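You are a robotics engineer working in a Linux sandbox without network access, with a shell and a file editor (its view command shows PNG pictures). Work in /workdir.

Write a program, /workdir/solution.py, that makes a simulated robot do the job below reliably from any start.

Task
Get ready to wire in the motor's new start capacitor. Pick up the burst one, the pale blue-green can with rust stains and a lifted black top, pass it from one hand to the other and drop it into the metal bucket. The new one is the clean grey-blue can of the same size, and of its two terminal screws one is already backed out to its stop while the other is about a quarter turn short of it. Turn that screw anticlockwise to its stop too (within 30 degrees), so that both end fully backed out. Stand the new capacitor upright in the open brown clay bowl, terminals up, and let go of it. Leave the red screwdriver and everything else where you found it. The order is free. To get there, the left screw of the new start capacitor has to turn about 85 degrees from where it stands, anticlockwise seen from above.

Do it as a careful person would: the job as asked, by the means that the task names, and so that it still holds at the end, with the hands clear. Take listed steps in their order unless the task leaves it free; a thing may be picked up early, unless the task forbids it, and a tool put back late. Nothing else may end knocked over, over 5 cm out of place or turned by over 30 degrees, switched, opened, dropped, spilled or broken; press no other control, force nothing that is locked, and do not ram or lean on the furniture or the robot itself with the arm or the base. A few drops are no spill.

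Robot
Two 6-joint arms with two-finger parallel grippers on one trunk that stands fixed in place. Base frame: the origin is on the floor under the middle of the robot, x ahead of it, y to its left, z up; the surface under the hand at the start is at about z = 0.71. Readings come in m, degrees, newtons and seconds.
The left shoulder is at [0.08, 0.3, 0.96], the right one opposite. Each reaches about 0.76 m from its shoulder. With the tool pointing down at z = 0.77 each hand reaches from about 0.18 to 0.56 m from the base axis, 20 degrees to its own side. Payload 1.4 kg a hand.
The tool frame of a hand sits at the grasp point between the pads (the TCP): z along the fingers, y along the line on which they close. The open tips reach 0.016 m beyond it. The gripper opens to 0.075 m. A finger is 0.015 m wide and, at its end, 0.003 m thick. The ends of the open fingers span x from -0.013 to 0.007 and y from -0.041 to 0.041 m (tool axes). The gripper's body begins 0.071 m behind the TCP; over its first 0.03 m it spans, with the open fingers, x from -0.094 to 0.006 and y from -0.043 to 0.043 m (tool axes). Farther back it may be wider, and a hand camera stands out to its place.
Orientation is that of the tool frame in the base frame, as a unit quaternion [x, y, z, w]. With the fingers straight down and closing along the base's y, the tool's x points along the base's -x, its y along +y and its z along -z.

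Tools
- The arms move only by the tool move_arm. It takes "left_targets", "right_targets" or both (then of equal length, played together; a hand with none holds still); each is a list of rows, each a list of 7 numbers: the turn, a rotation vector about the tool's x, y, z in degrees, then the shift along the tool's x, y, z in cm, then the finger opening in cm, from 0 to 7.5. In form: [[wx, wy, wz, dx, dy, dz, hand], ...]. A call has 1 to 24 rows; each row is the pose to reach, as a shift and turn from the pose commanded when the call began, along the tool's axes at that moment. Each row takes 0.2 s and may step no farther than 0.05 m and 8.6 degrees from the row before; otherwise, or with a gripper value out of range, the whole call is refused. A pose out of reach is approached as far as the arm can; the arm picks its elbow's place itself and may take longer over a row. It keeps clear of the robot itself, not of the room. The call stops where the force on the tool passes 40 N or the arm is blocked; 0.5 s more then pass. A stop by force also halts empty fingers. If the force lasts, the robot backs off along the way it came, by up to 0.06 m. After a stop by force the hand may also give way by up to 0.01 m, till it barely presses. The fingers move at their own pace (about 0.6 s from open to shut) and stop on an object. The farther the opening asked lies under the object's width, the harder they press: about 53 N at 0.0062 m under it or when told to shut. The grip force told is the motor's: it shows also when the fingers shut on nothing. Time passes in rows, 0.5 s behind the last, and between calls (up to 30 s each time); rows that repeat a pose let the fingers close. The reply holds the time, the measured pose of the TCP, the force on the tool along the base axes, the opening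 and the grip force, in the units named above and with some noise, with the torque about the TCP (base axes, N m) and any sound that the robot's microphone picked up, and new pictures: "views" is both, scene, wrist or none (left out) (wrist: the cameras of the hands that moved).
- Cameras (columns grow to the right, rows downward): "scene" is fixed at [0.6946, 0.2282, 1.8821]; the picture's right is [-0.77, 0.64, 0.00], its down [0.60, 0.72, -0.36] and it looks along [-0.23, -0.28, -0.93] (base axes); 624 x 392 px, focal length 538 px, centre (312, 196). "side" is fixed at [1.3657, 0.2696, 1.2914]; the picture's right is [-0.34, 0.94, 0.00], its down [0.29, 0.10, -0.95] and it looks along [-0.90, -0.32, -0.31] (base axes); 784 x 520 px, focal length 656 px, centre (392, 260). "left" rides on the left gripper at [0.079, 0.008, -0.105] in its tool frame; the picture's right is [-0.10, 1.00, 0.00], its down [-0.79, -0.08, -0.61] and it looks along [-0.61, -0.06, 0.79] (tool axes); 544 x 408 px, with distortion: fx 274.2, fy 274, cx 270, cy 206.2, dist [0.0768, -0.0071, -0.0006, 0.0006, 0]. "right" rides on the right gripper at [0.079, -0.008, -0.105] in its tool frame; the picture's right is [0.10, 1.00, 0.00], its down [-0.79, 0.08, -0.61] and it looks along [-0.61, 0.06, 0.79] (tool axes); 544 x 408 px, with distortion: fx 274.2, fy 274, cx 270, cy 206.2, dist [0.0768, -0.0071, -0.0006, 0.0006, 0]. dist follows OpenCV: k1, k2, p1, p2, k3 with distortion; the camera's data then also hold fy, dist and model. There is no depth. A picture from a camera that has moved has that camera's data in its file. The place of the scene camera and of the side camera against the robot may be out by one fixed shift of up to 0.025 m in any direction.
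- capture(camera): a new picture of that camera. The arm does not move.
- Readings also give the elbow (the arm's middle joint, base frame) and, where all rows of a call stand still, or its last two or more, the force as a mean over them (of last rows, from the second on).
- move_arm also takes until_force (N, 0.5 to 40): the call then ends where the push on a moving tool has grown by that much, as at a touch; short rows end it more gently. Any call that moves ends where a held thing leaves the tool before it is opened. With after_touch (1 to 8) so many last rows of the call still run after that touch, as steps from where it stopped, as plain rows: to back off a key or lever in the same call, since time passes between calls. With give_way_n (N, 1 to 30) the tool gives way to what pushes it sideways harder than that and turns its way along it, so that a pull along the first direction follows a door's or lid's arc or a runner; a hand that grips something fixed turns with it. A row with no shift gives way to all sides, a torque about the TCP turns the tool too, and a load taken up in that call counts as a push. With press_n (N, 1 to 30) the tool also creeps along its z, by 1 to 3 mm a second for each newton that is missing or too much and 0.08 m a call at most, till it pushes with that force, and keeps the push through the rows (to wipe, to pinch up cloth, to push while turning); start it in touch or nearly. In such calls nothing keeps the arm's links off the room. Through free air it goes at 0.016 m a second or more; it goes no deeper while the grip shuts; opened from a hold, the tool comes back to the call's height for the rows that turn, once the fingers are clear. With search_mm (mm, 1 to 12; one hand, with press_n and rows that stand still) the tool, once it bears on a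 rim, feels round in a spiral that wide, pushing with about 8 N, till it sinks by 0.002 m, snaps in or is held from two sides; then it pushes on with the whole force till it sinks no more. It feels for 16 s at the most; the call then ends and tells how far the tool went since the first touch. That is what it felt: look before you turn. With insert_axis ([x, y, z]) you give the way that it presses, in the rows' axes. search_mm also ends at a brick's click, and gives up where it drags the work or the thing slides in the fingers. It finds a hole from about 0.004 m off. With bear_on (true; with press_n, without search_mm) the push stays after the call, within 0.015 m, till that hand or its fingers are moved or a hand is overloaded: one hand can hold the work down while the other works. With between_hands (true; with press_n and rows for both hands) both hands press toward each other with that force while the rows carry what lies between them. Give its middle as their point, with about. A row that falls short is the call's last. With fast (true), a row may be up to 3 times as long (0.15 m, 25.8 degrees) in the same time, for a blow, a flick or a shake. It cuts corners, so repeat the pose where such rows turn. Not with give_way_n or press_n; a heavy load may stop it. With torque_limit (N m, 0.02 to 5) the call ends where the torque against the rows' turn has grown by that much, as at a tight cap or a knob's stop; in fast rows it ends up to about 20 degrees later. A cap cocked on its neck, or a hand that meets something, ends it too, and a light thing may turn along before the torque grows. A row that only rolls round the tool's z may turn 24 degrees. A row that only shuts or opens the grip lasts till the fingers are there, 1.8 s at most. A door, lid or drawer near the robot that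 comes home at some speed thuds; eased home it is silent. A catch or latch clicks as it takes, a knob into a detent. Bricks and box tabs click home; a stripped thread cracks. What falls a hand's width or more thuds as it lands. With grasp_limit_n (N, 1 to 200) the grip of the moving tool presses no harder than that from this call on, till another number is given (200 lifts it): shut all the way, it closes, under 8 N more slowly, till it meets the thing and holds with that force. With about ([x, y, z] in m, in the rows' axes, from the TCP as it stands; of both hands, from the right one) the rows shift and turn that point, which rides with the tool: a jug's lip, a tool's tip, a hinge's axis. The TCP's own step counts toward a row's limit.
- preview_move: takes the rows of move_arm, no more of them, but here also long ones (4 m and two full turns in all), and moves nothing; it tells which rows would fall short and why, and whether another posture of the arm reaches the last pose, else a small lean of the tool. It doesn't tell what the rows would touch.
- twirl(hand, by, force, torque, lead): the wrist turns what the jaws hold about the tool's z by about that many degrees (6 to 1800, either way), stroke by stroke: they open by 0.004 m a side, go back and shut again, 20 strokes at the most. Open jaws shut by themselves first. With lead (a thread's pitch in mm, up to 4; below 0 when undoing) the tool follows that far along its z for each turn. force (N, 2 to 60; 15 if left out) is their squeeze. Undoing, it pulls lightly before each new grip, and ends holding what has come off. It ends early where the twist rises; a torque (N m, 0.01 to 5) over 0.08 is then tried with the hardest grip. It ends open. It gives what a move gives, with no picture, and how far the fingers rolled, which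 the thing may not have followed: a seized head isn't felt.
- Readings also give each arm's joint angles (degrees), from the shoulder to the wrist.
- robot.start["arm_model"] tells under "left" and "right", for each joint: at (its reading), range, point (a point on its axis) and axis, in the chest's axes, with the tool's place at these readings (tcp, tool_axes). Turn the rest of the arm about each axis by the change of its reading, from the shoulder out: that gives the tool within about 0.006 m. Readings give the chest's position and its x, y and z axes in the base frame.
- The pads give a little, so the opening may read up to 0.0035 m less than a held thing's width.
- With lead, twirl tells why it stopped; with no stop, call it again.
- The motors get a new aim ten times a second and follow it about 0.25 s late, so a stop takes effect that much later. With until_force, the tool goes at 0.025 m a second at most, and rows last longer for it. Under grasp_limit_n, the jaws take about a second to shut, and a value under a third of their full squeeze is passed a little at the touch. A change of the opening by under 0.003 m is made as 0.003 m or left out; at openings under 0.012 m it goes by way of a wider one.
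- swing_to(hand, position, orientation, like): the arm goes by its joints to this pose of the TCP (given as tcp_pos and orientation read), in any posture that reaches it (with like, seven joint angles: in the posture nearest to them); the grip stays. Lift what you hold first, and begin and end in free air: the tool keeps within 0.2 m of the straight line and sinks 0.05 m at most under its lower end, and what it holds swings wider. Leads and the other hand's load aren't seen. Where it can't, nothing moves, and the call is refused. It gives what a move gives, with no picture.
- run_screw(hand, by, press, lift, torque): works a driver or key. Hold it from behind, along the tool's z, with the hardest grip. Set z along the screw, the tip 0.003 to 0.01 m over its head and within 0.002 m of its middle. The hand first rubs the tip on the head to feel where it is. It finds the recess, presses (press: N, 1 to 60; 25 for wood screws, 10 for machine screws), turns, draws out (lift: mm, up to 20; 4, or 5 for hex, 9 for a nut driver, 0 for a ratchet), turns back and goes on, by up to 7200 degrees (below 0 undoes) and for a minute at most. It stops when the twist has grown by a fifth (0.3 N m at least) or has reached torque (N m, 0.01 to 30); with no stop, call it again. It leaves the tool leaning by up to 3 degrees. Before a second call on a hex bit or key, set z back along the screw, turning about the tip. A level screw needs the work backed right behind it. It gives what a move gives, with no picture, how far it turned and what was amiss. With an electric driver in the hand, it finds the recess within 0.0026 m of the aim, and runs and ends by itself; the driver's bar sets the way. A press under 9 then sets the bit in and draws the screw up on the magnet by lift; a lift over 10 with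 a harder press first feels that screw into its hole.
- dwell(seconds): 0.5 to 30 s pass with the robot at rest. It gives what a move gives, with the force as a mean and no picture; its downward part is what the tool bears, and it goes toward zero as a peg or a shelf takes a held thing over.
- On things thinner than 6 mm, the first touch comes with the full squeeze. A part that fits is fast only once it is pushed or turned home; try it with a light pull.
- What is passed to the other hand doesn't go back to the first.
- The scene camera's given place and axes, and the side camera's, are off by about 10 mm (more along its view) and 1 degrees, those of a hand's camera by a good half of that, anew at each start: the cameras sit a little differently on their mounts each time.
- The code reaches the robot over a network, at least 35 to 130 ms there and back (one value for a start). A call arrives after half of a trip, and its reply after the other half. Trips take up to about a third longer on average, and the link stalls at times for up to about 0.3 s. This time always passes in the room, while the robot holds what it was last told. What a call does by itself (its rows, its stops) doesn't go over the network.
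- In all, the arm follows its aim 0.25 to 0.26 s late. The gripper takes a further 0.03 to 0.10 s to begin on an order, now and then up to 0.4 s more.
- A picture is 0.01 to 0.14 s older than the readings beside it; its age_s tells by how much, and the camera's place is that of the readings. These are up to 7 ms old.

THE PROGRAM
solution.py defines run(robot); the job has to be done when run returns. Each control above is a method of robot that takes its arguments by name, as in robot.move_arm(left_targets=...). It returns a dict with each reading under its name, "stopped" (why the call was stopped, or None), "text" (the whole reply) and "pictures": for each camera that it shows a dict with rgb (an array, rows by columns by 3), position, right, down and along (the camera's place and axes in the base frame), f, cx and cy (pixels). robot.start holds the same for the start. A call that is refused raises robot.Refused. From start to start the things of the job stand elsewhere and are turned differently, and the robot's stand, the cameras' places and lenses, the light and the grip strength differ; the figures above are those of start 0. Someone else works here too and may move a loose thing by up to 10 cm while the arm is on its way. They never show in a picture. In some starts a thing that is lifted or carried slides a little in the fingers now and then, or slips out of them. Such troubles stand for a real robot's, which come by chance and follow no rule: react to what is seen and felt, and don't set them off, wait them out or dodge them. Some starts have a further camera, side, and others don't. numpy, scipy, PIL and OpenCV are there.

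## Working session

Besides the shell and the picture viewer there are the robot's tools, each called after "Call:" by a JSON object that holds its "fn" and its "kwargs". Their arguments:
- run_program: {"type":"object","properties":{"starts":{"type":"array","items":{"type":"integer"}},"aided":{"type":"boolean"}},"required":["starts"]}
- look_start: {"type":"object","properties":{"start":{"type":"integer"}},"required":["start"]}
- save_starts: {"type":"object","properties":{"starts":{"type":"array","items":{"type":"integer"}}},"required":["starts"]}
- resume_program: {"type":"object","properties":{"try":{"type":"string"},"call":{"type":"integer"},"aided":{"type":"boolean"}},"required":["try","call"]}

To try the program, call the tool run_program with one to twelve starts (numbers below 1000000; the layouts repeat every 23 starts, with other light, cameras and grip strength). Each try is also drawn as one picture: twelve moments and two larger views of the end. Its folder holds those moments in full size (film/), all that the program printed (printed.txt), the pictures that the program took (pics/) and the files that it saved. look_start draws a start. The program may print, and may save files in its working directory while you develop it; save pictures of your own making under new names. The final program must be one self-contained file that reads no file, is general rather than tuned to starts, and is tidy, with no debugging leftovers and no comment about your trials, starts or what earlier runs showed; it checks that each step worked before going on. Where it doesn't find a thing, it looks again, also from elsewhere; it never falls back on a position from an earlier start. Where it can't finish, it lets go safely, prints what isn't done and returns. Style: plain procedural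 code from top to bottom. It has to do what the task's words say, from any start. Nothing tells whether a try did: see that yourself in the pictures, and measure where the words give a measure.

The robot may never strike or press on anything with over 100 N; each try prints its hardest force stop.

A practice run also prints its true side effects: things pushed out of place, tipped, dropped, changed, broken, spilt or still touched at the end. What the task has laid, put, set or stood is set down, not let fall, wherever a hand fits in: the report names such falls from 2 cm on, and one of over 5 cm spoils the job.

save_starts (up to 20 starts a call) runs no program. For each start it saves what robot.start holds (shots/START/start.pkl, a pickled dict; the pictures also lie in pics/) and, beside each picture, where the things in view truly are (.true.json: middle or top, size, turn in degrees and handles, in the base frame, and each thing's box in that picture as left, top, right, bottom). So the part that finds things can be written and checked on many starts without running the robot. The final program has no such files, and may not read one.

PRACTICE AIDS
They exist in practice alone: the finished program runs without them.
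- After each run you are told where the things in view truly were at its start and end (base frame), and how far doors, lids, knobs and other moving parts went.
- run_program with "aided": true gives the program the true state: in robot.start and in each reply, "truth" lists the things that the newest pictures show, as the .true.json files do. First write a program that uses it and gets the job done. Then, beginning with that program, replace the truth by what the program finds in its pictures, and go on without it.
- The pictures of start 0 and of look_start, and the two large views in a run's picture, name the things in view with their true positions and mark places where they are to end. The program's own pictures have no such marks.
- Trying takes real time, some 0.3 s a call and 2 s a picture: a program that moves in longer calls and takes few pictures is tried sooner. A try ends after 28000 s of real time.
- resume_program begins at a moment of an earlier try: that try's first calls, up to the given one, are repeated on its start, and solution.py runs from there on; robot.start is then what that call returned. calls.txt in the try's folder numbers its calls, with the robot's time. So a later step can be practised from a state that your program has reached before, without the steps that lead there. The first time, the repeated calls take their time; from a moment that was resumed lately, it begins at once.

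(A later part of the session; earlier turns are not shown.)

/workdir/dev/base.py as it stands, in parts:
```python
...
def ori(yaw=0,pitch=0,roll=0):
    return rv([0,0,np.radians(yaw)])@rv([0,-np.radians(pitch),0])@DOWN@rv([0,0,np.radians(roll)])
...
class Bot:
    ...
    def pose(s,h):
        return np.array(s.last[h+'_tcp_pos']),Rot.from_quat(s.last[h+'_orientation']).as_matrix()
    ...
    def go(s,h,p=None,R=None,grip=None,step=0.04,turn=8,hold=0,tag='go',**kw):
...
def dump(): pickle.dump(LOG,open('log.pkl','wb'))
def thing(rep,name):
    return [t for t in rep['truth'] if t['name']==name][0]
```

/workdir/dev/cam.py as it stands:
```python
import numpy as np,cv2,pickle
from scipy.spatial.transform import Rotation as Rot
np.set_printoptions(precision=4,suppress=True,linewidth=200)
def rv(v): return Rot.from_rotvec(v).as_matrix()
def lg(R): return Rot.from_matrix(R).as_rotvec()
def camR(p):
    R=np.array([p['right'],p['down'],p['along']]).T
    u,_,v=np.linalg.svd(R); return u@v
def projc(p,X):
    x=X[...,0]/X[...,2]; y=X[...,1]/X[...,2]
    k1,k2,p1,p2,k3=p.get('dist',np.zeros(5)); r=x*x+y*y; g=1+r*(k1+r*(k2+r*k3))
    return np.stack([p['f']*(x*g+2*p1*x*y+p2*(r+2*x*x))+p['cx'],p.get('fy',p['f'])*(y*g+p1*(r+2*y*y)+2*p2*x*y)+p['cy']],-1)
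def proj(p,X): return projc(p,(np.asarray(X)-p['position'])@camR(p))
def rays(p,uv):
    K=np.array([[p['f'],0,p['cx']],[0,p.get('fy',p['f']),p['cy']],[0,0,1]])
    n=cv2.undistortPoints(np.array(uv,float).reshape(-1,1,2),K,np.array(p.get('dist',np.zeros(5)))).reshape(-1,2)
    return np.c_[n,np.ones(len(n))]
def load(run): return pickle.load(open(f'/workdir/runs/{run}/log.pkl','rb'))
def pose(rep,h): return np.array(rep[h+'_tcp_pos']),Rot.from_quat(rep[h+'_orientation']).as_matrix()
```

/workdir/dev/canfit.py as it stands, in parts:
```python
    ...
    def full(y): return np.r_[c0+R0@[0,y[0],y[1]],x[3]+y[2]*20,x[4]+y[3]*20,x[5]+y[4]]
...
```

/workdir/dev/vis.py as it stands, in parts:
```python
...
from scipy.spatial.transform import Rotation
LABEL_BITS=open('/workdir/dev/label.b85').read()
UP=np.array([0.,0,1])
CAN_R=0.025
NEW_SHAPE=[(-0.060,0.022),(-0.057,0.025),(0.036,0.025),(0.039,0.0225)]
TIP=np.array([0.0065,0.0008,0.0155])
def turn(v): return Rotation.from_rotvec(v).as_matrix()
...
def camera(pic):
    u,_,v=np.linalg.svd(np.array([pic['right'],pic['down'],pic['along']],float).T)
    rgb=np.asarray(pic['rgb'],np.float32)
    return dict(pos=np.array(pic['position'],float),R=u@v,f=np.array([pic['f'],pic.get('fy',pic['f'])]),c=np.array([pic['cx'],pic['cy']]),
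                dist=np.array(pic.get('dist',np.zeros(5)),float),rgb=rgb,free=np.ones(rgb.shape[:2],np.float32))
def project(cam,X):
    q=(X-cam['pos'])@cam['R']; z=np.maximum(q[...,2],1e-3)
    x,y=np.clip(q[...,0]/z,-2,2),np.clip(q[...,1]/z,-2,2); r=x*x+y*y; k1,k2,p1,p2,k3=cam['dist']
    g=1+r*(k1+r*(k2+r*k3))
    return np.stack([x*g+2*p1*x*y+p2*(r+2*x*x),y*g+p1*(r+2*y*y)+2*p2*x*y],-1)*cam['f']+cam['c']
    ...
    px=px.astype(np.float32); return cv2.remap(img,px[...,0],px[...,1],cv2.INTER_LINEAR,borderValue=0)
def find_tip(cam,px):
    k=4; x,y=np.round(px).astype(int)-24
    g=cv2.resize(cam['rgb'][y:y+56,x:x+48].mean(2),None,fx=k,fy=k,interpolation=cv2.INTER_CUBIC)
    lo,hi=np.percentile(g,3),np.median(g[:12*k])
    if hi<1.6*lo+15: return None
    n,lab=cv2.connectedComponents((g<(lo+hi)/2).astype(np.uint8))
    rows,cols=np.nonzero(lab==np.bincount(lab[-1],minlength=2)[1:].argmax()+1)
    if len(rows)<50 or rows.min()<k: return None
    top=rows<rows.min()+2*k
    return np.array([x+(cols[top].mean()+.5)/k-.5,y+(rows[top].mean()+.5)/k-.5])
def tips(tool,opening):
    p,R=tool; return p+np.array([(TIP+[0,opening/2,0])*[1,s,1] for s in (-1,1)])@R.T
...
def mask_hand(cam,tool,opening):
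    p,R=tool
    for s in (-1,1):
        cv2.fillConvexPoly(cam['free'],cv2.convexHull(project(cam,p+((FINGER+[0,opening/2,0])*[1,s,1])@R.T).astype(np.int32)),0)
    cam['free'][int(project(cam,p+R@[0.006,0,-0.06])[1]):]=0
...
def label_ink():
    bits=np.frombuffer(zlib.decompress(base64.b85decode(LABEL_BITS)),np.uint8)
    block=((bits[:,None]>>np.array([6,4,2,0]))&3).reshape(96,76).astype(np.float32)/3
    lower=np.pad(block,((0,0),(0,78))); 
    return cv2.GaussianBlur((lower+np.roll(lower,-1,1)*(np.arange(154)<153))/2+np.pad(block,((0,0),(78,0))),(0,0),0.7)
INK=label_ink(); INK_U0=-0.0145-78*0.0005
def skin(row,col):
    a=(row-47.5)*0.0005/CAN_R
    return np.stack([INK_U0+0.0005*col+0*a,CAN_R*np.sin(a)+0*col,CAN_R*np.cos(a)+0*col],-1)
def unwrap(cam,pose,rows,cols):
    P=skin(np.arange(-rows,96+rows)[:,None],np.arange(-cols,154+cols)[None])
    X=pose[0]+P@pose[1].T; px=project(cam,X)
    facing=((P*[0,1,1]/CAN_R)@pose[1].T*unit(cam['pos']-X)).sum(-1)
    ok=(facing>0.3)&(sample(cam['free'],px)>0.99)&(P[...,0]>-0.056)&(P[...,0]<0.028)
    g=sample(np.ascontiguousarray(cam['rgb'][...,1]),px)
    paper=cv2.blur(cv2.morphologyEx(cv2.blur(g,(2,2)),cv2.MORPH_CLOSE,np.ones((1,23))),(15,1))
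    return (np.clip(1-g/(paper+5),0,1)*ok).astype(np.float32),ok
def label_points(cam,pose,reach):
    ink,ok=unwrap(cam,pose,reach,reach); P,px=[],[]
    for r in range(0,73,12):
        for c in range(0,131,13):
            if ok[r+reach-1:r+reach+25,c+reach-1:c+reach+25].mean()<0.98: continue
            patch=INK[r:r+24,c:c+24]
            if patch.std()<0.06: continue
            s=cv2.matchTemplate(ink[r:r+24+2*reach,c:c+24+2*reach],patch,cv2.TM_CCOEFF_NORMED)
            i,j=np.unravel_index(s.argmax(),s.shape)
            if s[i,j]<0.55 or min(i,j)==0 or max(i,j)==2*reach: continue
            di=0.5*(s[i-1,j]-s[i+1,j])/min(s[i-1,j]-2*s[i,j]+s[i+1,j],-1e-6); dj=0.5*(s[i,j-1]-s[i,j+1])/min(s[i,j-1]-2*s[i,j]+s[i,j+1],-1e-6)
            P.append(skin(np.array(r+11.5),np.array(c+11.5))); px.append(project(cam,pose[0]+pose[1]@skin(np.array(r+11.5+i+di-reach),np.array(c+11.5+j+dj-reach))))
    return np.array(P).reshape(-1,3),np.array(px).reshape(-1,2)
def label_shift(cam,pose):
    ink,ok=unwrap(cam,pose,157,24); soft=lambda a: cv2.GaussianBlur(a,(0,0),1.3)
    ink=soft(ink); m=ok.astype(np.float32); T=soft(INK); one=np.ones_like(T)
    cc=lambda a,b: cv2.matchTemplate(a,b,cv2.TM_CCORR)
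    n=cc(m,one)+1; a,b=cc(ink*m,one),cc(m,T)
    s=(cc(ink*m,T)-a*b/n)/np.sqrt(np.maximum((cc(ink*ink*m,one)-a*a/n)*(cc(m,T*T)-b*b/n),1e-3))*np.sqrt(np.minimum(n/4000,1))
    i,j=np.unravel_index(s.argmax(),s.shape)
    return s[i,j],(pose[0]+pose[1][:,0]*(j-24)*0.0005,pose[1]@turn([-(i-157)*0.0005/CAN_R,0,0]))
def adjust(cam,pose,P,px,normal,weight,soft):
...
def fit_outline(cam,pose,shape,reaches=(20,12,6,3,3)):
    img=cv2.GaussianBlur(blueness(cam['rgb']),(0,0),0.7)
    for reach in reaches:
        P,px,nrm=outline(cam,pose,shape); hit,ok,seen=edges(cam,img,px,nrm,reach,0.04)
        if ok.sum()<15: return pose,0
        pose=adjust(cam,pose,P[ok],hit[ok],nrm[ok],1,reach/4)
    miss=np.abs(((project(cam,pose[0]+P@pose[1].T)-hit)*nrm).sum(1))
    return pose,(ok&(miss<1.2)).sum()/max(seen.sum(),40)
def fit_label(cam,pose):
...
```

View /workdir/dev/m1.png

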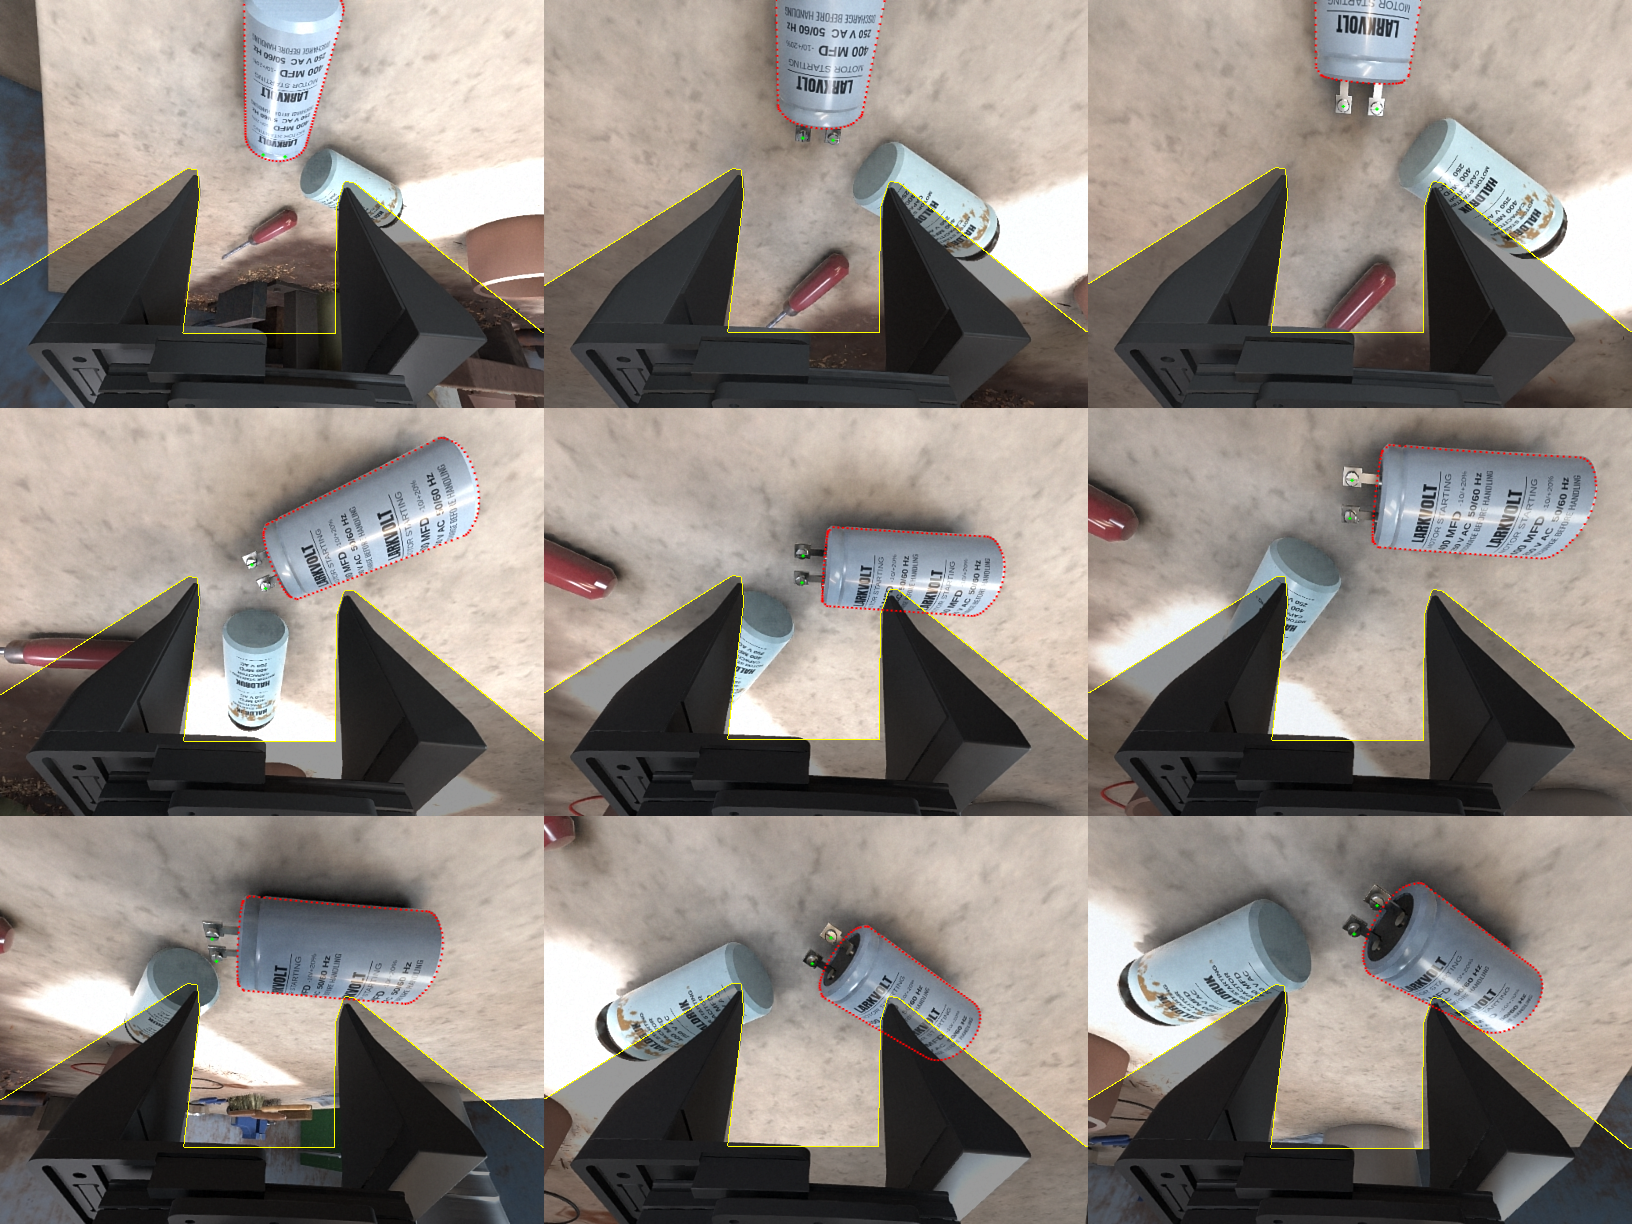

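```bash
cd /workdir; python3 - <<'E'
import re
s=open('dev/vis.py').read()
a=s.index('def find_tip'); b=s.index('def tips')
s=s[:a]+'''def find_tip(ratio,px):
    k=4; x,y=np.round(px).astype(int)-[28,36]
    g=cv2.resize(ratio[y:y+80,x:x+56],None,fx=k,fy=k,interpolation=cv2.INTER_CUBIC)
    n,lab,stats,_=cv2.connectedComponentsWithStats((g<(1+np.percentile(g,3))/2).astype(np.uint8))
    if n<2 or np.percentile(g,3)>0.7: return np.full(2,np.nan)
    rows,cols=np.nonzero(lab==stats[1:,4].argmax()+1)
    top=rows<rows.min()+2*k
    return np.array([x+(cols[top].mean()+.5)/k-.5,y+(rows[top].mean()+.5)/k-.5])
'''+s[b:]
open('dev/vis.py','w').write(s)
E
cat > dev/t.py <<'E'
import sys; sys.path.insert(0,'/workdir/dev')
from vis import *
import vis
from cam import load,pose as tpose
import pickle,time
np.set_printoptions(precision=4,suppress=True,linewidth=200)
L=load('003_start0'); D=[]
G={i:L[i][1]['pictures']['right']['rgb'].astype(np.float32).mean(2)+5 for i in range(3,9)}
for i in range(3,8):
    rep=L[i][1]; cam=camera(rep['pictures']['right']); tool=tpose(rep,'right'); T=tips(tool,rep['right_opening'])
    r=G[i]/G[3 if i>4 else 7]; r/=np.median(r[:140])
    px=project(cam,T); f=np.array([find_tip(r,p) for p in px]); print(i,px.ravel(),f.ravel()); D.append((cam,tool,rep['right_opening'],f))
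def res(x,D):
    out=[]
    for cam,tool,o,f in D:
        c=dict(cam); c['pos']=cam['pos']+tool[1]@x[:3]; c['R']=cam['R']@turn([0,0,x[4]]); out.append((project(c,tips(tool,o+2*x[3]))-f).ravel())
    return np.concatenate(out)
r=least_squares(res,np.zeros(5),args=(D,),x_scale=1e-3); print(r.x*1000,r.fun)
for d in D[:3]: print(least_squares(lambda x:res(np.r_[x,r.x[3:]],[d]),np.zeros(3),x_scale=1e-3).x*1000)
# label model calibration
obs=[]
for k,run in enumerate(('008_start1','008_start8')):
  L=load(run); BA=pickle.load(open(f'runs/{run}/ba.pkl','rb'))
  x=np.load('dev/canx.npy')
  if run=='008_start8':
    t=[t for t in L[10][1]['truth'] if t['name']=='new start capacitor'][0]; x[:3]=t['centre']; x[3]=np.radians(t['yaw']+90)
  for i in list(range(10,26))+[29,30,31,32]:
    rep=L[i][1]; cam=camera(rep['pictures']['right']); tool=tpose(rep,'right')
    cam['pos']=cam['pos']+tool[1]@[0,0,0.005]; mask_hand(cam,tool,rep['right_opening'])
    cam['R'],cam['pos']=BA[i,'right'][:2]
    ps=(x[:3],turn([0,0,x[3]])); ps,q=fit_outline(cam,ps,NEW_SHAPE); sc,ps=label_shift(cam,ps); ps,n,m=fit_label(cam,ps)
    P,px=label_points(cam,ps,3); obs.append((k,i,cam,ps,P,px))
pickle.dump(obs,open('dev/obs.pkl','wb'))
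E
python3 dev/t.py
cat > dev/t2.py <<'E'
import sys; sys.path.insert(0,'/workdir/dev')
from vis import *
import pickle
np.set_printoptions(precision=4,suppress=True,linewidth=200)
obs=pickle.load(open('dev/obs.pkl','rb'))
def model(P,m):
    u=P[:,0].copy(); a=np.arctan2(P[:,1],P[:,2]); low=np.clip((-0.0146-u)/0.012+0.5,0,1)
    u0=u+low*0.03875; u=u+low*m[0]*1e-3+(u0-0.003)*m[1]*0.01+a*m[5]*1e-3; a=a*(1+m[2]*0.01)+low*m[3]*0.01; r=0.025+m[4]*1e-3
    return np.c_[u,r*np.sin(a),r*np.cos(a)]
for mode in ('BA','free'):
  def f(x):
    out=[]
    for j,(k,i,cam,ps,P,px) in enumerate(obs):
        if mode=='BA': y=x[6+6*k:12+6*k]; ps=obs[20*k+1][3]
        else: y=x[6+6*j:12+6*j]
        out.append((project(cam,ps[0]+y[:3]*1e-3+model(P,x[:6])@(turn(y[3:]*0.01)@ps[1]).T)-px).ravel())
    if mode=='free': out.append(x[1:2]*10)
    return np.concatenate(out)
  r=least_squares(f,np.zeros(18 if mode=='BA' else 6+6*len(obs)),loss='soft_l1',f_scale=0.2,max_nfev=15); print(mode,r.x[:6],np.median(np.abs(r.fun)))
E
python3 dev/t2.py
```

```text
3 [194.6418 169.011  344.4885 181.5268] [187.4773 161.7224 367.8224 167.375 ]
4 [220.1825 170.9518 320.9554 179.3256] [214.6228 164.028  325.7708 174.5243]
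5 [239.2845 172.8235 301.2449 178.03  ] [236.0742 166.5417 305.3629 172.9526]
6 [254.0361 174.2715 286.4691 176.9554] [252.0371 167.9491 289.7217 171.0708]
7 [261.0518 174.833  279.803  176.3887] [259.0446 168.4576 282.6055 170.9042]
[-13.3181   0.0161  16.2318  -0.3039  29.2705] [-3.9663  1.7972 -8.8661  5.8855 -0.9194  0.9209  5.3775 -3.1119  0.282   0.0154  2.6311 -2.3853  1.7015 -0.1448  0.84   -1.253   2.9772 -0.2154  0.1143 -1.526 ]
[-16.3398  -2.3908  18.0633]
[-9.6386  0.6217 10.8353]
[-10.9614   0.4094  13.2152]
BA [ 0.5349 -0.1076  0.6112  0.0102 -0.0282 -0.01  ] 0.15561161136076862
free [ 0.4852 -0.      0.2792  0.0396  0.0505 -0.008 ] 0.04013034926049386
```

```bash
cd /workdir; python3 - <<'E'
s=open('dev/vis.py').read()
a=s.index('    lower=np.pad'); b=s.index('def skin')
s=s[:a]+'''    at=lambda k: np.pad(block,((0,0),(k,77-k)))
    return cv2.GaussianBlur((at(0)+at(1))/2+at(77),(0,0),0.7)
INK=label_ink(); INK_U0=-0.0145-77*0.0005
'''+s[b:]
s=s.replace('154+cols','153+cols').replace('range(0,131,13)','range(0,130,16)').replace('a=(row-47.5)*0.0005/CAN_R','a=(row-47.5)*0.0201').replace('(i-157)*0.0005/CAN_R','(i-157)*0.0201')
open('dev/vis.py','w').write(s)
s=open('dev/t.py').read()
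s=s.replace("r/=np.median(r[:140])","r/=np.median(r[:140]); r=np.maximum(np.minimum(r,1),np.minimum(G[i]/np.median(G[i][100:150]),1))")
s+='''
for k,i,cam,ps,P,px in obs: print(k,i,len(P),ps[0]+ps[1]@[0.0535,0,0],np.degrees(Rotation.from_matrix(ps[1]).as_euler('ZYX')).round(1),np.median(np.linalg.norm(project(cam,ps[0]+P@ps[1].T)-px,axis=1)).round(2))
rows=[]
for w in (0.0,0.004):
  ims=[]
  for k,i,cam,ps,P,px in obs:
    if k==0 and i in (12,14,16,18,19,21,23,25,17):
        U,V=np.meshgrid(np.arange(0.044,0.064,0.0001),np.arange(0.02,-0.02,-0.0001))
        im=cv2.remap(cam['rgb'],*project(cam,ps[0]+np.stack([U,V,0*U+w],-1)@ps[1].T).astype(np.float32).transpose(2,0,1),cv2.INTER_CUBIC)
        im=np.clip(im,0,255)[...,::-1].astype(np.uint8).copy()
        for v in (105,295): cv2.circle(im,(95,v),35,(0,0,255),1)
        cv2.putText(im,str(i),(5,15),0,0.5,(0,255,255),2); ims.append(im)
  rows.append(np.hstack(ims))
cv2.imwrite('dev/m1.png',np.vstack(rows))
'''
open('dev/t.py','w').write(s)
E
python3 dev/t.py
```

```text
3 [194.6418 169.011  344.4885 181.5268] [187.4773 161.7224 367.9408 167.0197]
4 [220.1825 170.9518 320.9554 179.3256] [214.6228 164.028  325.7089 174.6902]
5 [239.2845 172.8235 301.2449 178.03  ] [236.073  166.541  305.3716 172.9452]
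6 [254.0361 174.2715 286.4691 176.9554] [251.9074 167.9952 289.9568 171.2795]
7 [261.0518 174.833  279.803  176.3887] [259.1506 168.6998 282.6353 171.1524]
[-13.2814  -0.0121  16.2131  -0.2824  29.9729] [-3.9593  1.9143 -8.9305  6.2341 -0.9214  1.016   5.5016 -3.2639  0.2745  0.0943  2.6915 -2.347   1.8178 -0.1256  0.6795 -1.4182  2.8554 -0.3984  0.1615 -1.7248]
[-16.3979  -2.4251  18.0193]
[-9.5247  0.6134 10.7109]
[-10.8853   0.3875  13.0785]
0 10 60 [ 0.4053 -0.1871  0.7362] [-60.   -0.5   0.1] 0.13
0 11 27 [ 0.4055 -0.1875  0.735 ] [-59.9   0.6   0.1] 0.06
0 12 7 [ 0.4057 -0.1875  0.7349] [-59.8   0.6   0. ] 0.14
0 13 48 [ 0.4052 -0.1875  0.7364] [-59.9  -0.1   0.4] 0.29
0 14 45 [ 0.4052 -0.188   0.737 ] [-60.3  -1.1   0.7] 0.57
0 15 33 [ 0.406  -0.1861  0.7335] [-59.8   0.4   1.2] 0.42
0 16 54 [ 0.4057 -0.1872  0.7348] [-59.8   0.7   1. ] 0.24
0 17 54 [ 0.4057 -0.1873  0.735 ] [-59.7   0.7   0.8] 0.22
0 18 36 [ 0.4056 -0.1877  0.7352] [-60.1  -0.2   0.7] 1.24
0 19 27 [ 0.4059 -0.1876  0.7349] [-60.2  -0.1   0.6] 1.13
0 20 15 [ 0.4056 -0.1876  0.7347] [-60.1   0.4   1. ] 0.56
0 21 34 [ 0.4057 -0.1877  0.7348] [-59.7   0.4   0.3] 0.16
0 22 28 [ 0.4058 -0.1881  0.7354] [-59.8   0.3  -0. ] 0.12
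0 23 15 [ 0.4054 -0.1876  0.7346] [-60.    0.2   0.2] 0.12
0 24 63 [ 0.4057 -0.1878  0.7351] [-60.    0.4   0.4] 0.12
0 25 34 [ 0.4057 -0.1879  0.7349] [-60.1   0.3   0.4] 0.15
0 29 54 [ 0.4055 -0.1876  0.7359] [-59.8   0.1   0.9] 0.28
0 30 54 [ 0.4054 -0.1881  0.7374] [-60.3  -1.6   0.7] 0.18
0 31 38 [ 0.4056 -0.1872  0.7358] [-59.9   0.3   0.2] 0.17
0 32 54 [ 0.4051 -0.1879  0.7371] [-60.2  -0.8   0.7] 0.22
1 10 57 [ 0.4049 -0.179   0.7354] [-58.4  -0.6  -0.1] 0.15
1 11 28 [ 0.405  -0.1786  0.7343] [-58.2   0.3  -0.1] 0.05
1 12 7 [ 0.4048 -0.1783  0.734 ] [-58.3   0.6  -0.1] 0.06
1 13 50 [ 0.4046 -0.1786  0.7356] [-58.3  -0.2  -0.2] 0.27
1 14 45 [ 0.4053 -0.1786  0.7351] [-58.5  -0.8   0.6] 0.92
1 15 36 [ 0.4053 -0.1774  0.7334] [-57.8   0.8   0.2] 0.23
1 16 54 [ 0.4049 -0.1776  0.7335] [-58.    0.9   0.4] 0.24
1 17 54 [ 0.4049 -0.1779  0.7341] [-58.1   0.5   0.4] 0.25
1 18 36 [ 0.4049 -0.178   0.7345] [-57.9   0.5  -0.3] 0.22
1 19 27 [ 0.4044 -0.1787  0.7349] [-58.3   0.   -0.9] 0.25
1 20 15 [ 0.4046 -0.1778  0.7337] [-58.6   0.3   0.4] 0.24
1 21 37 [ 0.4045 -0.1784  0.7342] [-58.2   0.3   0.2] 0.16
1 22 23 [ 0.4045 -0.1782  0.7338] [-58.1   0.4   0.2] 0.11
1 23 14 [ 0.4041 -0.1777  0.7336] [-58.6  -0.2   0.5] 0.1
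1 24 63 [ 0.4045 -0.1786  0.7341] [-58.4   0.4   0.5] 0.15
1 25 40 [ 0.4043 -0.1782  0.7339] [-58.4   0.3   0.4] 0.1
1 29 54 [ 0.4047 -0.1784  0.7342] [-58.2   0.    0.6] 0.25
1 30 54 [ 0.405  -0.1794  0.7359] [-58.8  -2.    0.8] 0.24
1 31 41 [ 0.4047 -0.1787  0.7349] [-58.3  -0.1   0.2] 0.21
1 32 54 [ 0.4046 -0.1786  0.735 ] [-58.4  -0.5   0.5] 0.23
```

View /workdir/dev/m1.png

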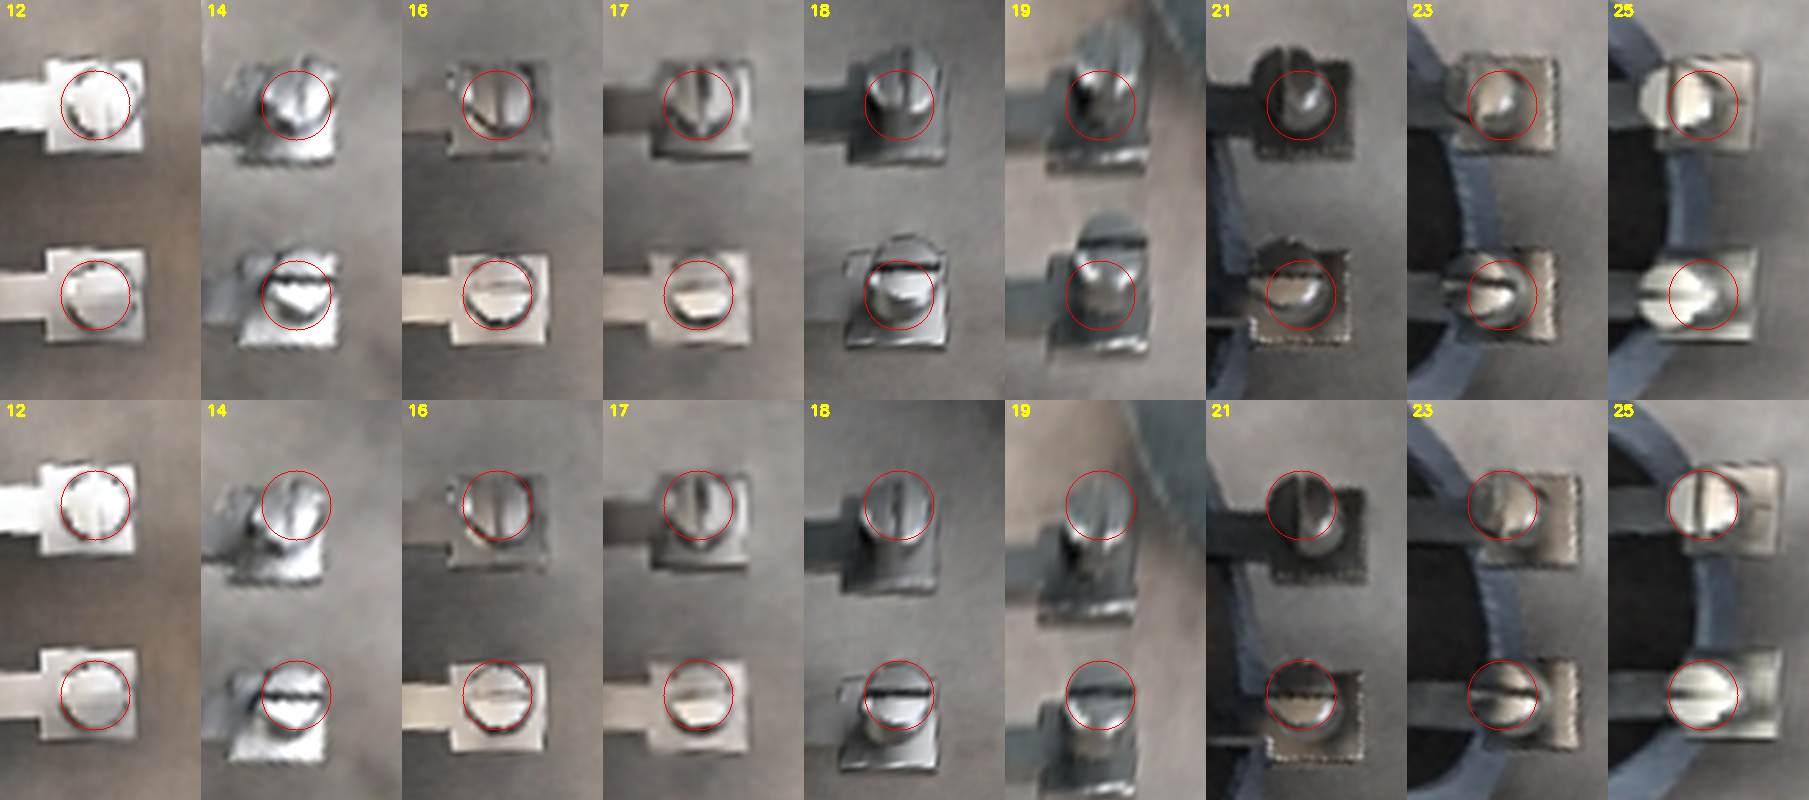

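```bash
cd /workdir; python3 - <<'E'
s=open('dev/vis.py').read()
s=s.replace('(k,77-k)','(k,78-k)').replace('at(77)','at(78)').replace('77*0.0005','78*0.0005').replace('153+cols','154+cols').replace('range(0,130,16)','range(0,131,13)')
open('dev/vis.py','w').write(s)
s=open('dev/t.py').read()
s=s.replace("def res(x,D)","D=D[1:]\ndef res(x,D)")
open('dev/t.py','w').write(s)
E
python3 dev/t.py; python3 dev/t2.py
```

```text
3 [194.6418 169.011  344.4885 181.5268] [187.4773 161.7224 367.9408 167.0197]
4 [220.1825 170.9518 320.9554 179.3256] [214.6228 164.028  325.7089 174.6902]
5 [239.2845 172.8235 301.2449 178.03  ] [236.073  166.541  305.3716 172.9452]
6 [254.0361 174.2715 286.4691 176.9554] [251.9074 167.9952 289.9568 171.2795]
7 [261.0518 174.833  279.803  176.3887] [259.1506 168.6998 282.6353 171.1524]
[-6.7537  0.6841  5.9117  0.817  -9.8927] [ 0.7185  0.0489  0.6116 -0.1414 -0.2717 -0.2164 -0.0424  0.0064 -0.3571  0.0729 -0.3944  0.3623 -0.1001  0.0567 -0.1732 -0.1898]
[-6.7679  1.0012  6.038 ]
[-6.4893  0.5822  5.5382]
[-6.8748  0.5169  5.8843]
0 10 72 [ 0.4054 -0.1873  0.7353] [-59.9   0.1   0.2] 0.08
0 11 31 [ 0.4055 -0.1875  0.735 ] [-59.9   0.5   0.1] 0.07
0 12 7 [ 0.4057 -0.1875  0.735 ] [-59.8   0.6   0. ] 0.13
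0 13 58 [ 0.4058 -0.1876  0.735 ] [-59.9  -0.    0.5] 0.09
0 14 55 [ 0.4056 -0.1879  0.7356] [-60.2  -0.5   0.8] 0.13
0 15 43 [ 0.4061 -0.1867  0.7336] [-59.7   0.6   0.7] 0.21
0 16 66 [ 0.4057 -0.1875  0.7349] [-60.    0.1   0.8] 0.12
0 17 66 [ 0.4058 -0.1874  0.7347] [-59.9   0.2   0.9] 0.11
0 18 44 [ 0.4055 -0.1877  0.7354] [-60.1  -0.2   0.7] 0.14
0 19 33 [ 0.4058 -0.1876  0.7351] [-60.   -0.1   0.6] 0.17
0 20 19 [ 0.4057 -0.1876  0.7348] [-60.    0.2   0.9] 0.17
0 21 42 [ 0.4057 -0.1878  0.7349] [-59.9   0.1   0.3] 0.11
0 22 33 [ 0.4057 -0.1881  0.7353] [-60.   -0.    0.1] 0.07
0 23 16 [ 0.4055 -0.1877  0.7347] [-60.    0.2   0.1] 0.1
0 24 77 [ 0.4057 -0.1879  0.7352] [-60.   -0.    0.4] 0.07
0 25 41 [ 0.4057 -0.188   0.7351] [-60.1   0.1   0.4] 0.11
0 29 66 [ 0.4059 -0.1876  0.7351] [-60.   -0.2   0.9] 0.1
0 30 66 [ 0.4059 -0.1879  0.7354] [-60.1  -0.5   0.6] 0.11
0 31 46 [ 0.4057 -0.1875  0.7353] [-59.9   0.1   0.1] 0.07
0 32 66 [ 0.4058 -0.1877  0.7352] [-60.1  -0.3   0.9] 0.09
1 10 69 [ 0.4051 -0.1792  0.7345] [-58.3   0.   -0.1] 0.09
1 11 35 [ 0.405  -0.1786  0.7344] [-58.2   0.2  -0.1] 0.07
1 12 8 [ 0.4048 -0.1783  0.734 ] [-58.3   0.4  -0.2] 0.08
1 13 61 [ 0.4052 -0.1787  0.7343] [-58.3  -0.1   0.1] 0.09
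1 14 55 [ 0.4052 -0.1786  0.7346] [-58.5  -0.4   0.3] 0.13
1 15 41 [ 0.4054 -0.1773  0.7331] [-58.1   0.4   0.2] 0.18
1 16 66 [ 0.4049 -0.1779  0.7338] [-58.3   0.2   0.3] 0.14
1 17 66 [ 0.405  -0.178   0.7337] [-58.3   0.1   0.4] 0.12
1 18 44 [ 0.4051 -0.1782  0.7347] [-58.4  -0.1   0.3] 0.15
1 19 33 [ 0.4053 -0.1782  0.7347] [-58.5  -0.2  -0. ] 0.16
1 20 19 [ 0.4047 -0.1778  0.7339] [-58.4   0.2   0.5] 0.19
1 21 46 [ 0.4045 -0.1784  0.7342] [-58.4  -0.    0.2] 0.08
1 22 31 [ 0.4044 -0.1783  0.7339] [-58.3  -0.    0.3] 0.08
1 23 17 [ 0.4041 -0.1777  0.7337] [-58.5  -0.1   0.4] 0.1
1 24 77 [ 0.4045 -0.1786  0.7342] [-58.4  -0.1   0.5] 0.09
1 25 48 [ 0.4043 -0.1782  0.734 ] [-58.4   0.1   0.4] 0.08
1 29 66 [ 0.4051 -0.1784  0.7336] [-58.4  -0.3   0.7] 0.09
1 30 66 [ 0.4054 -0.1791  0.7339] [-58.5  -0.7   0.7] 0.11
1 31 51 [ 0.4048 -0.1789  0.7339] [-58.3   0.    0.2] 0.07
1 32 66 [ 0.4054 -0.1784  0.7332] [-58.4  -0.1   0.8] 0.09
BA [ 0.0529 -0.0169  0.0457 -0.0278  0.0242 -0.0163] 0.157577736692609
free [ 0.0492  0.     -0.2355 -0.0122  0.0847 -0.0261] 0.03783082461367826
```

```bash
cd /workdir; python3 - <<'E'
s=open('dev/vis.py').read()
s=s.replace("open('/workdir/dev/label.b85').read()",repr(open('dev/label.b85').read())).replace('TIP=np.array([0.0065,0.0008,0.0155])','TIP=np.array([0.0065,0.0015,0.0155])')
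open('dev/vis.py','w').write(s)
E
cat > dev/e5.py <<'E'
def handcam(b,h,mount):
    rep=b.last; cam=camera(rep['pictures'][h]); tool=b.pose(h)
    cam['pos']=cam['pos']+tool[1]@mount; mask_hand(cam,tool,rep[h+'_opening']); return cam
def calibrate(b,h):
    S=[]
    for o in (7.5,1.6):
        b.go(h,grip=o,hold=6,views='wrist'); S.append((camera(b.last['pictures'][h]),b.pose(h),b.last[h+'_opening']))
    G=[s[0]['rgb'].mean(2)+5 for s in S]; F=[]
    for k,(cam,tool,o) in enumerate(S):
        r=G[k]/G[1-k]; r/=np.median(r[:140]); r=np.maximum(np.minimum(r,1),np.minimum(G[k]/np.median(G[k][100:150]),1))
        F.append([find_tip(r,p) for p in project(cam,tips(tool,o))])
    def res(x): return np.concatenate([(project(dict(cam,pos=cam['pos']+tool[1]@x[:3],R=cam['R']@turn([0,0,x[3]])),tips(tool,o))-f).ravel() for (cam,tool,o),f in zip(S,F)])
    r=least_squares(res,np.zeros(4),x_scale=1e-3); print('mount',r.x*1000,r.fun); return r.x[:3]
def see(b,h,mount,ps):
    cam=handcam(b,h,mount); ps,q=fit_outline(cam,ps,NEW_SHAPE); sc,ps=label_shift(cam,ps); ps,n,m=fit_label(cam,ps)
    p,R=b.pose(h); head=ps[0]+ps[1]@[0.0535,0.0095,0.004]
    print('   see q %.2f sc %.2f n %d miss %.2f'%(q,sc,n,m),'head',head,np.degrees(Rotation.from_matrix(ps[1]).as_euler('ZYX')).round(1),'head in tool mm',R.T@(head-p)*1000)
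    t=[t for t in b.last.get('truth',[]) if 'left screw' in t['name'] or t['name']=='new start capacitor']; print('   ',[(x.get('now'),x['centre'],x.get('yaw')) for x in t])
    return ps
def run(robot):
    b=Bot(robot)
    try:
        h='right'
        c=np.array(thing(robot.start,'new start capacitor')['centre'])
        b.go(h,[0.38,-0.15,0.86],ori(0,0),hold=1)
        mount=calibrate(b,h)
        b.go(h,c+[-0.025,0,0.09],ori(0,24),grip=7.5,hold=2,views='wrist')
        ps=see(b,h,mount,(c,np.eye(3)))
        b.go(h,ps[0]+[-0.008,0,-0.003],ori(0,24),step=0.015,hold=2,views='wrist')
        ps=see(b,h,mount,ps)
        b.go(h,grip=0,hold=3,views='wrist')
        ps=see(b,h,mount,ps)
        b.go(h,b.cmd[h][0]+[0,0,0.025],hold=2,views='wrist')
        W=np.array([0.35,-0.10,0.735])
        b.go(h,W+[0,0,0.02],ori(0,24),step=0.02,hold=2,views='wrist')
        b.go(h,W+[0,0,-0.02],step=0.003,until_force=6,views='wrist')
        b.go(h,grip=7.5,hold=3,views='wrist')
        b.go(h,W+[0,0,0.08],hold=2,views='wrist')
        ps=see(b,h,mount,(W+[0.008,0,0],np.eye(3)))
        corr=np.zeros(3)
        for k,up in enumerate((0.04,0.04,0.012,0.012,0.012,0.005,0.005,0,0,0)):
            head=ps[0]+ps[1]@[0.0535,0.0095,0.004]; R=ps[1]@ori(-40,0)
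            want=head-R@[0.002,0,0.0125]+[0,0,up]
            b.go(h,want+corr,R,grip=1.4,step=0.02,hold=4,views='wrist')
            corr=corr+(want-b.pose(h)[0])*(1 if k not in (0,2,5,7) else 0.5); print('   left mm',(want-b.pose(h)[0])*1000)
            ps=see(b,h,mount,ps)
        b.go(h,grip=0,hold=6,views='wrist',grasp_limit_n=20)
        ps=see(b,h,mount,ps)
        for k in range(4):
            p,R=b.cmd[h]; R2=R@turn([0,0,np.radians(-27)])
            b.go(h,p+R@[0.002,0,0.0125]-R2@[0.002,0,0.0125],R2,turn=5,hold=2,views='wrist')
            ps=see(b,h,mount,ps)
        b.go(h,grip=1.3,hold=4,views='wrist')
        ps=see(b,h,mount,ps)
        b.go(h,b.cmd[h][0]+[0,0,0.04],hold=2,views='wrist')
        ps=see(b,h,mount,ps)
    finally: dump()
E
cat dev/base.py dev/vis.py dev/e5.py > solution.py
```

```text
(no output)
```

Call:
{"fn": "run_program", "kwargs": {"starts": [1], "aided": true}}

```text
start 1: the program ran to its end; ended at 57 s after 28 calls; force stops 0; side effects: none; picture: runs/009_start1/film.png
truly, at the start (base frame, m): burst start capacitor middle [0.511, -0.19, 0.735], turned -90.0 degrees; metal bucket middle [0.654, 0.366, 0.841], turned 28.0 degrees; left screw of the new start capacitor middle [0.583, -0.04, 0.737], turned to 1110.0 degrees (shut 0.0, open 1200.0); new start capacitor middle [0.529, -0.05, 0.735], turned -90.0 degrees; clay bowl middle [0.775, -0.154, 0.748], turned -62.0 degrees; red screwdriver middle [0.502, -0.397, 0.723], turned -90.0 degrees; metal bucket handle middle [0.697, 0.284, 0.946], turned to 93.0 degrees (shut 93.0, open -93.0); right screw of the new start capacitor middle [0.583, -0.059, 0.737], turned to 1200.0 degrees (shut 0.0, open 1200.0)
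truly, at the end (base frame, m): burst start capacitor middle [0.511, -0.19, 0.735], turned -90.0 degrees; metal bucket middle [0.654, 0.366, 0.841], turned 28.0 degrees; left screw of the new start capacitor middle [0.412, -0.094, 0.737], turned to 1199.9 degrees (shut 0.0, open 1200.0); new start capacitor middle [0.36, -0.113, 0.735], turned -80.0 degrees; clay bowl middle [0.775, -0.154, 0.748], turned -62.0 degrees; right screw of the new start capacitor middle [0.415, -0.113, 0.737], turned to 1200.0 degrees (shut 0.0, open 1200.0); red screwdriver middle [0.502, -0.397, 0.723], turned -90.0 degrees; metal bucket handle middle [0.697, 0.284, 0.946], turned to 93.0 degrees (shut 93.0, open -93.0)
truly, parts that move: left screw of the new start capacitor turns from 0 (shut) to 1200 (open) degrees: 1110 at the start, 1110 to 1200 on the way, 1199.9 at the end; metal bucket handle turns from 93 (shut) to -93 (open) degrees: 93 at the start, 93 to 93 on the way, 93 at the end; right screw of the new start capacitor turns from 0 (shut) to 1200 (open) degrees: 1200 at the start, 1200 to 1200 on the way, 1200 at the end; left screw of the burst start capacitor turns from 0 (shut) to 1200 (open) degrees: 300 at the start, 300 to 300 on the way, 300 at the end
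 go right t 45.9 p [ 0.4128 -0.0937  0.7508] err mm [-0.0517  2.0197  6.5378] deg [ 0.6 -0.3 -0.7] F [-3.3, -3.7, 3.4] T [0.08, 0.04, -0.05] open 0.0058 21.2 None q [25.9, 50.8, 0.0, 85.5, 42.5, 88.6, 38.2]
   see q 1.00 sc 0.90 n 37 miss 0.11 head [ 0.4106 -0.0926  0.7377] [ 2.2 -0.1  1.4] head in tool mm [ 2.3635  0.1465 13.1263]
    [(1135.6, [0.413, -0.096, 0.737], None), (None, [0.359, -0.106, 0.735], -89.0)]
24 go right t 48.2 p [ 0.4134 -0.0929  0.7507] err mm [0.5799 1.8867 6.4178] deg [ 0.7  0.  -0.5] F [-4.2, -1.2, 3.2] T [0.05, -0.01, -0.07] open 0.0058 21.3 None q [28.3, 52.8, 0.0, 81.4, 44.7, 88.3, 13.4]
   see q 0.97 sc 0.80 n 35 miss 0.10 head [ 0.4113 -0.0928  0.7372] [2.  0.2 1.2] head in tool mm [ 2.1799  0.2218 13.4624]
    [(1162.1, [0.413, -0.096, 0.737], None), (None, [0.359, -0.106, 0.735], -89.0)]
25 go right t 50.6 p [ 0.4136 -0.0916  0.7505] err mm [1.2318 2.3697 6.2012] deg [ 0.6  0.1 -0.3] F [1.5, 0.6, 3.2] T [0.08, 0.06, -0.04] open 0.0058 21.0 None q [31.0, 53.1, 0.0, 80.8, 45.1, 88.4, -11.0]
   see q 1.00 sc 0.87 n 40 miss 0.11 head [ 0.4119 -0.0926  0.7373] [ 1.7 -0.1  0.9] head in tool mm [ 2.2659  0.0648 13.1516]
    [(1188.9, [0.413, -0.096, 0.737], None), (None, [0.359, -0.106, 0.735], -89.0)]
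26 go right t 53.0 p [ 0.4125 -0.0907  0.7507] err mm [0.9054 2.7468 6.3917] deg [ 0.4  0.3 -0.8] F [3.5, 3.7, 3.2] T [0.02, -0.02, -0.08] open 0.0058 21.1 None q [33.6, 51.7, 0.0, 83.5, 44.0, 88.6, -35.0]
   see q 0.79 sc 0.66 n 45 miss 0.11 head [ 0.4121 -0.092   0.7373] [10.7 -0.1  1. ] head in tool mm [ 1.7278 -0.2982 13.3688]
    [(1200.0, [0.412, -0.094, 0.737], None), (None, [0.36, -0.113, 0.735], -80.0)]
27 go right t 55.5 p [ 0.412  -0.0904  0.7511] err mm [0.4054 3.0468 6.7917] deg [ 0.4  0.4 -0.9] F [-0.4, -0.3, 0.5] T [0.01, -0.02, 0.03] open 0.0128 0.1 None q [33.7, 51.7, 0.0, 83.5, 44.1, 88.5, -34.9]
   see q 0.96 sc 0.85 n 46 miss 0.11 head [ 0.4117 -0.0917  0.7376] [10.6 -0.1  1.1] head in tool mm [ 1.6043 -0.3789 13.419 ]
    [(1199.9, [0.412, -0.094, 0.737], None), (None, [0.36, -0.113, 0.735], -80.0)]
28 go right t 57.0 p [ 0.4077 -0.0941  0.7788] err mm [-3.8946 -0.6532 -5.5083] deg [-0.1  0.7 -0.1] F [0.4, 0.2, -1.1] T [0.05, -0.01, -0.02] open 0.0128 0.1 None q [33.7, 47.9, 0.0, 83.6, 48.5, 88.7, -35.6]
   see q 0.97 sc 0.85 n 55 miss 0.11 head [ 0.4111 -0.0912  0.7386] [10.7 -0.6  1.1] head in tool mm [-3.3777 -2.8763 40.1693]
    [(1199.9, [0.412, -0.094, 0.737], None), (None, [0.36, -0.113, 0.735], -80.0)]
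```

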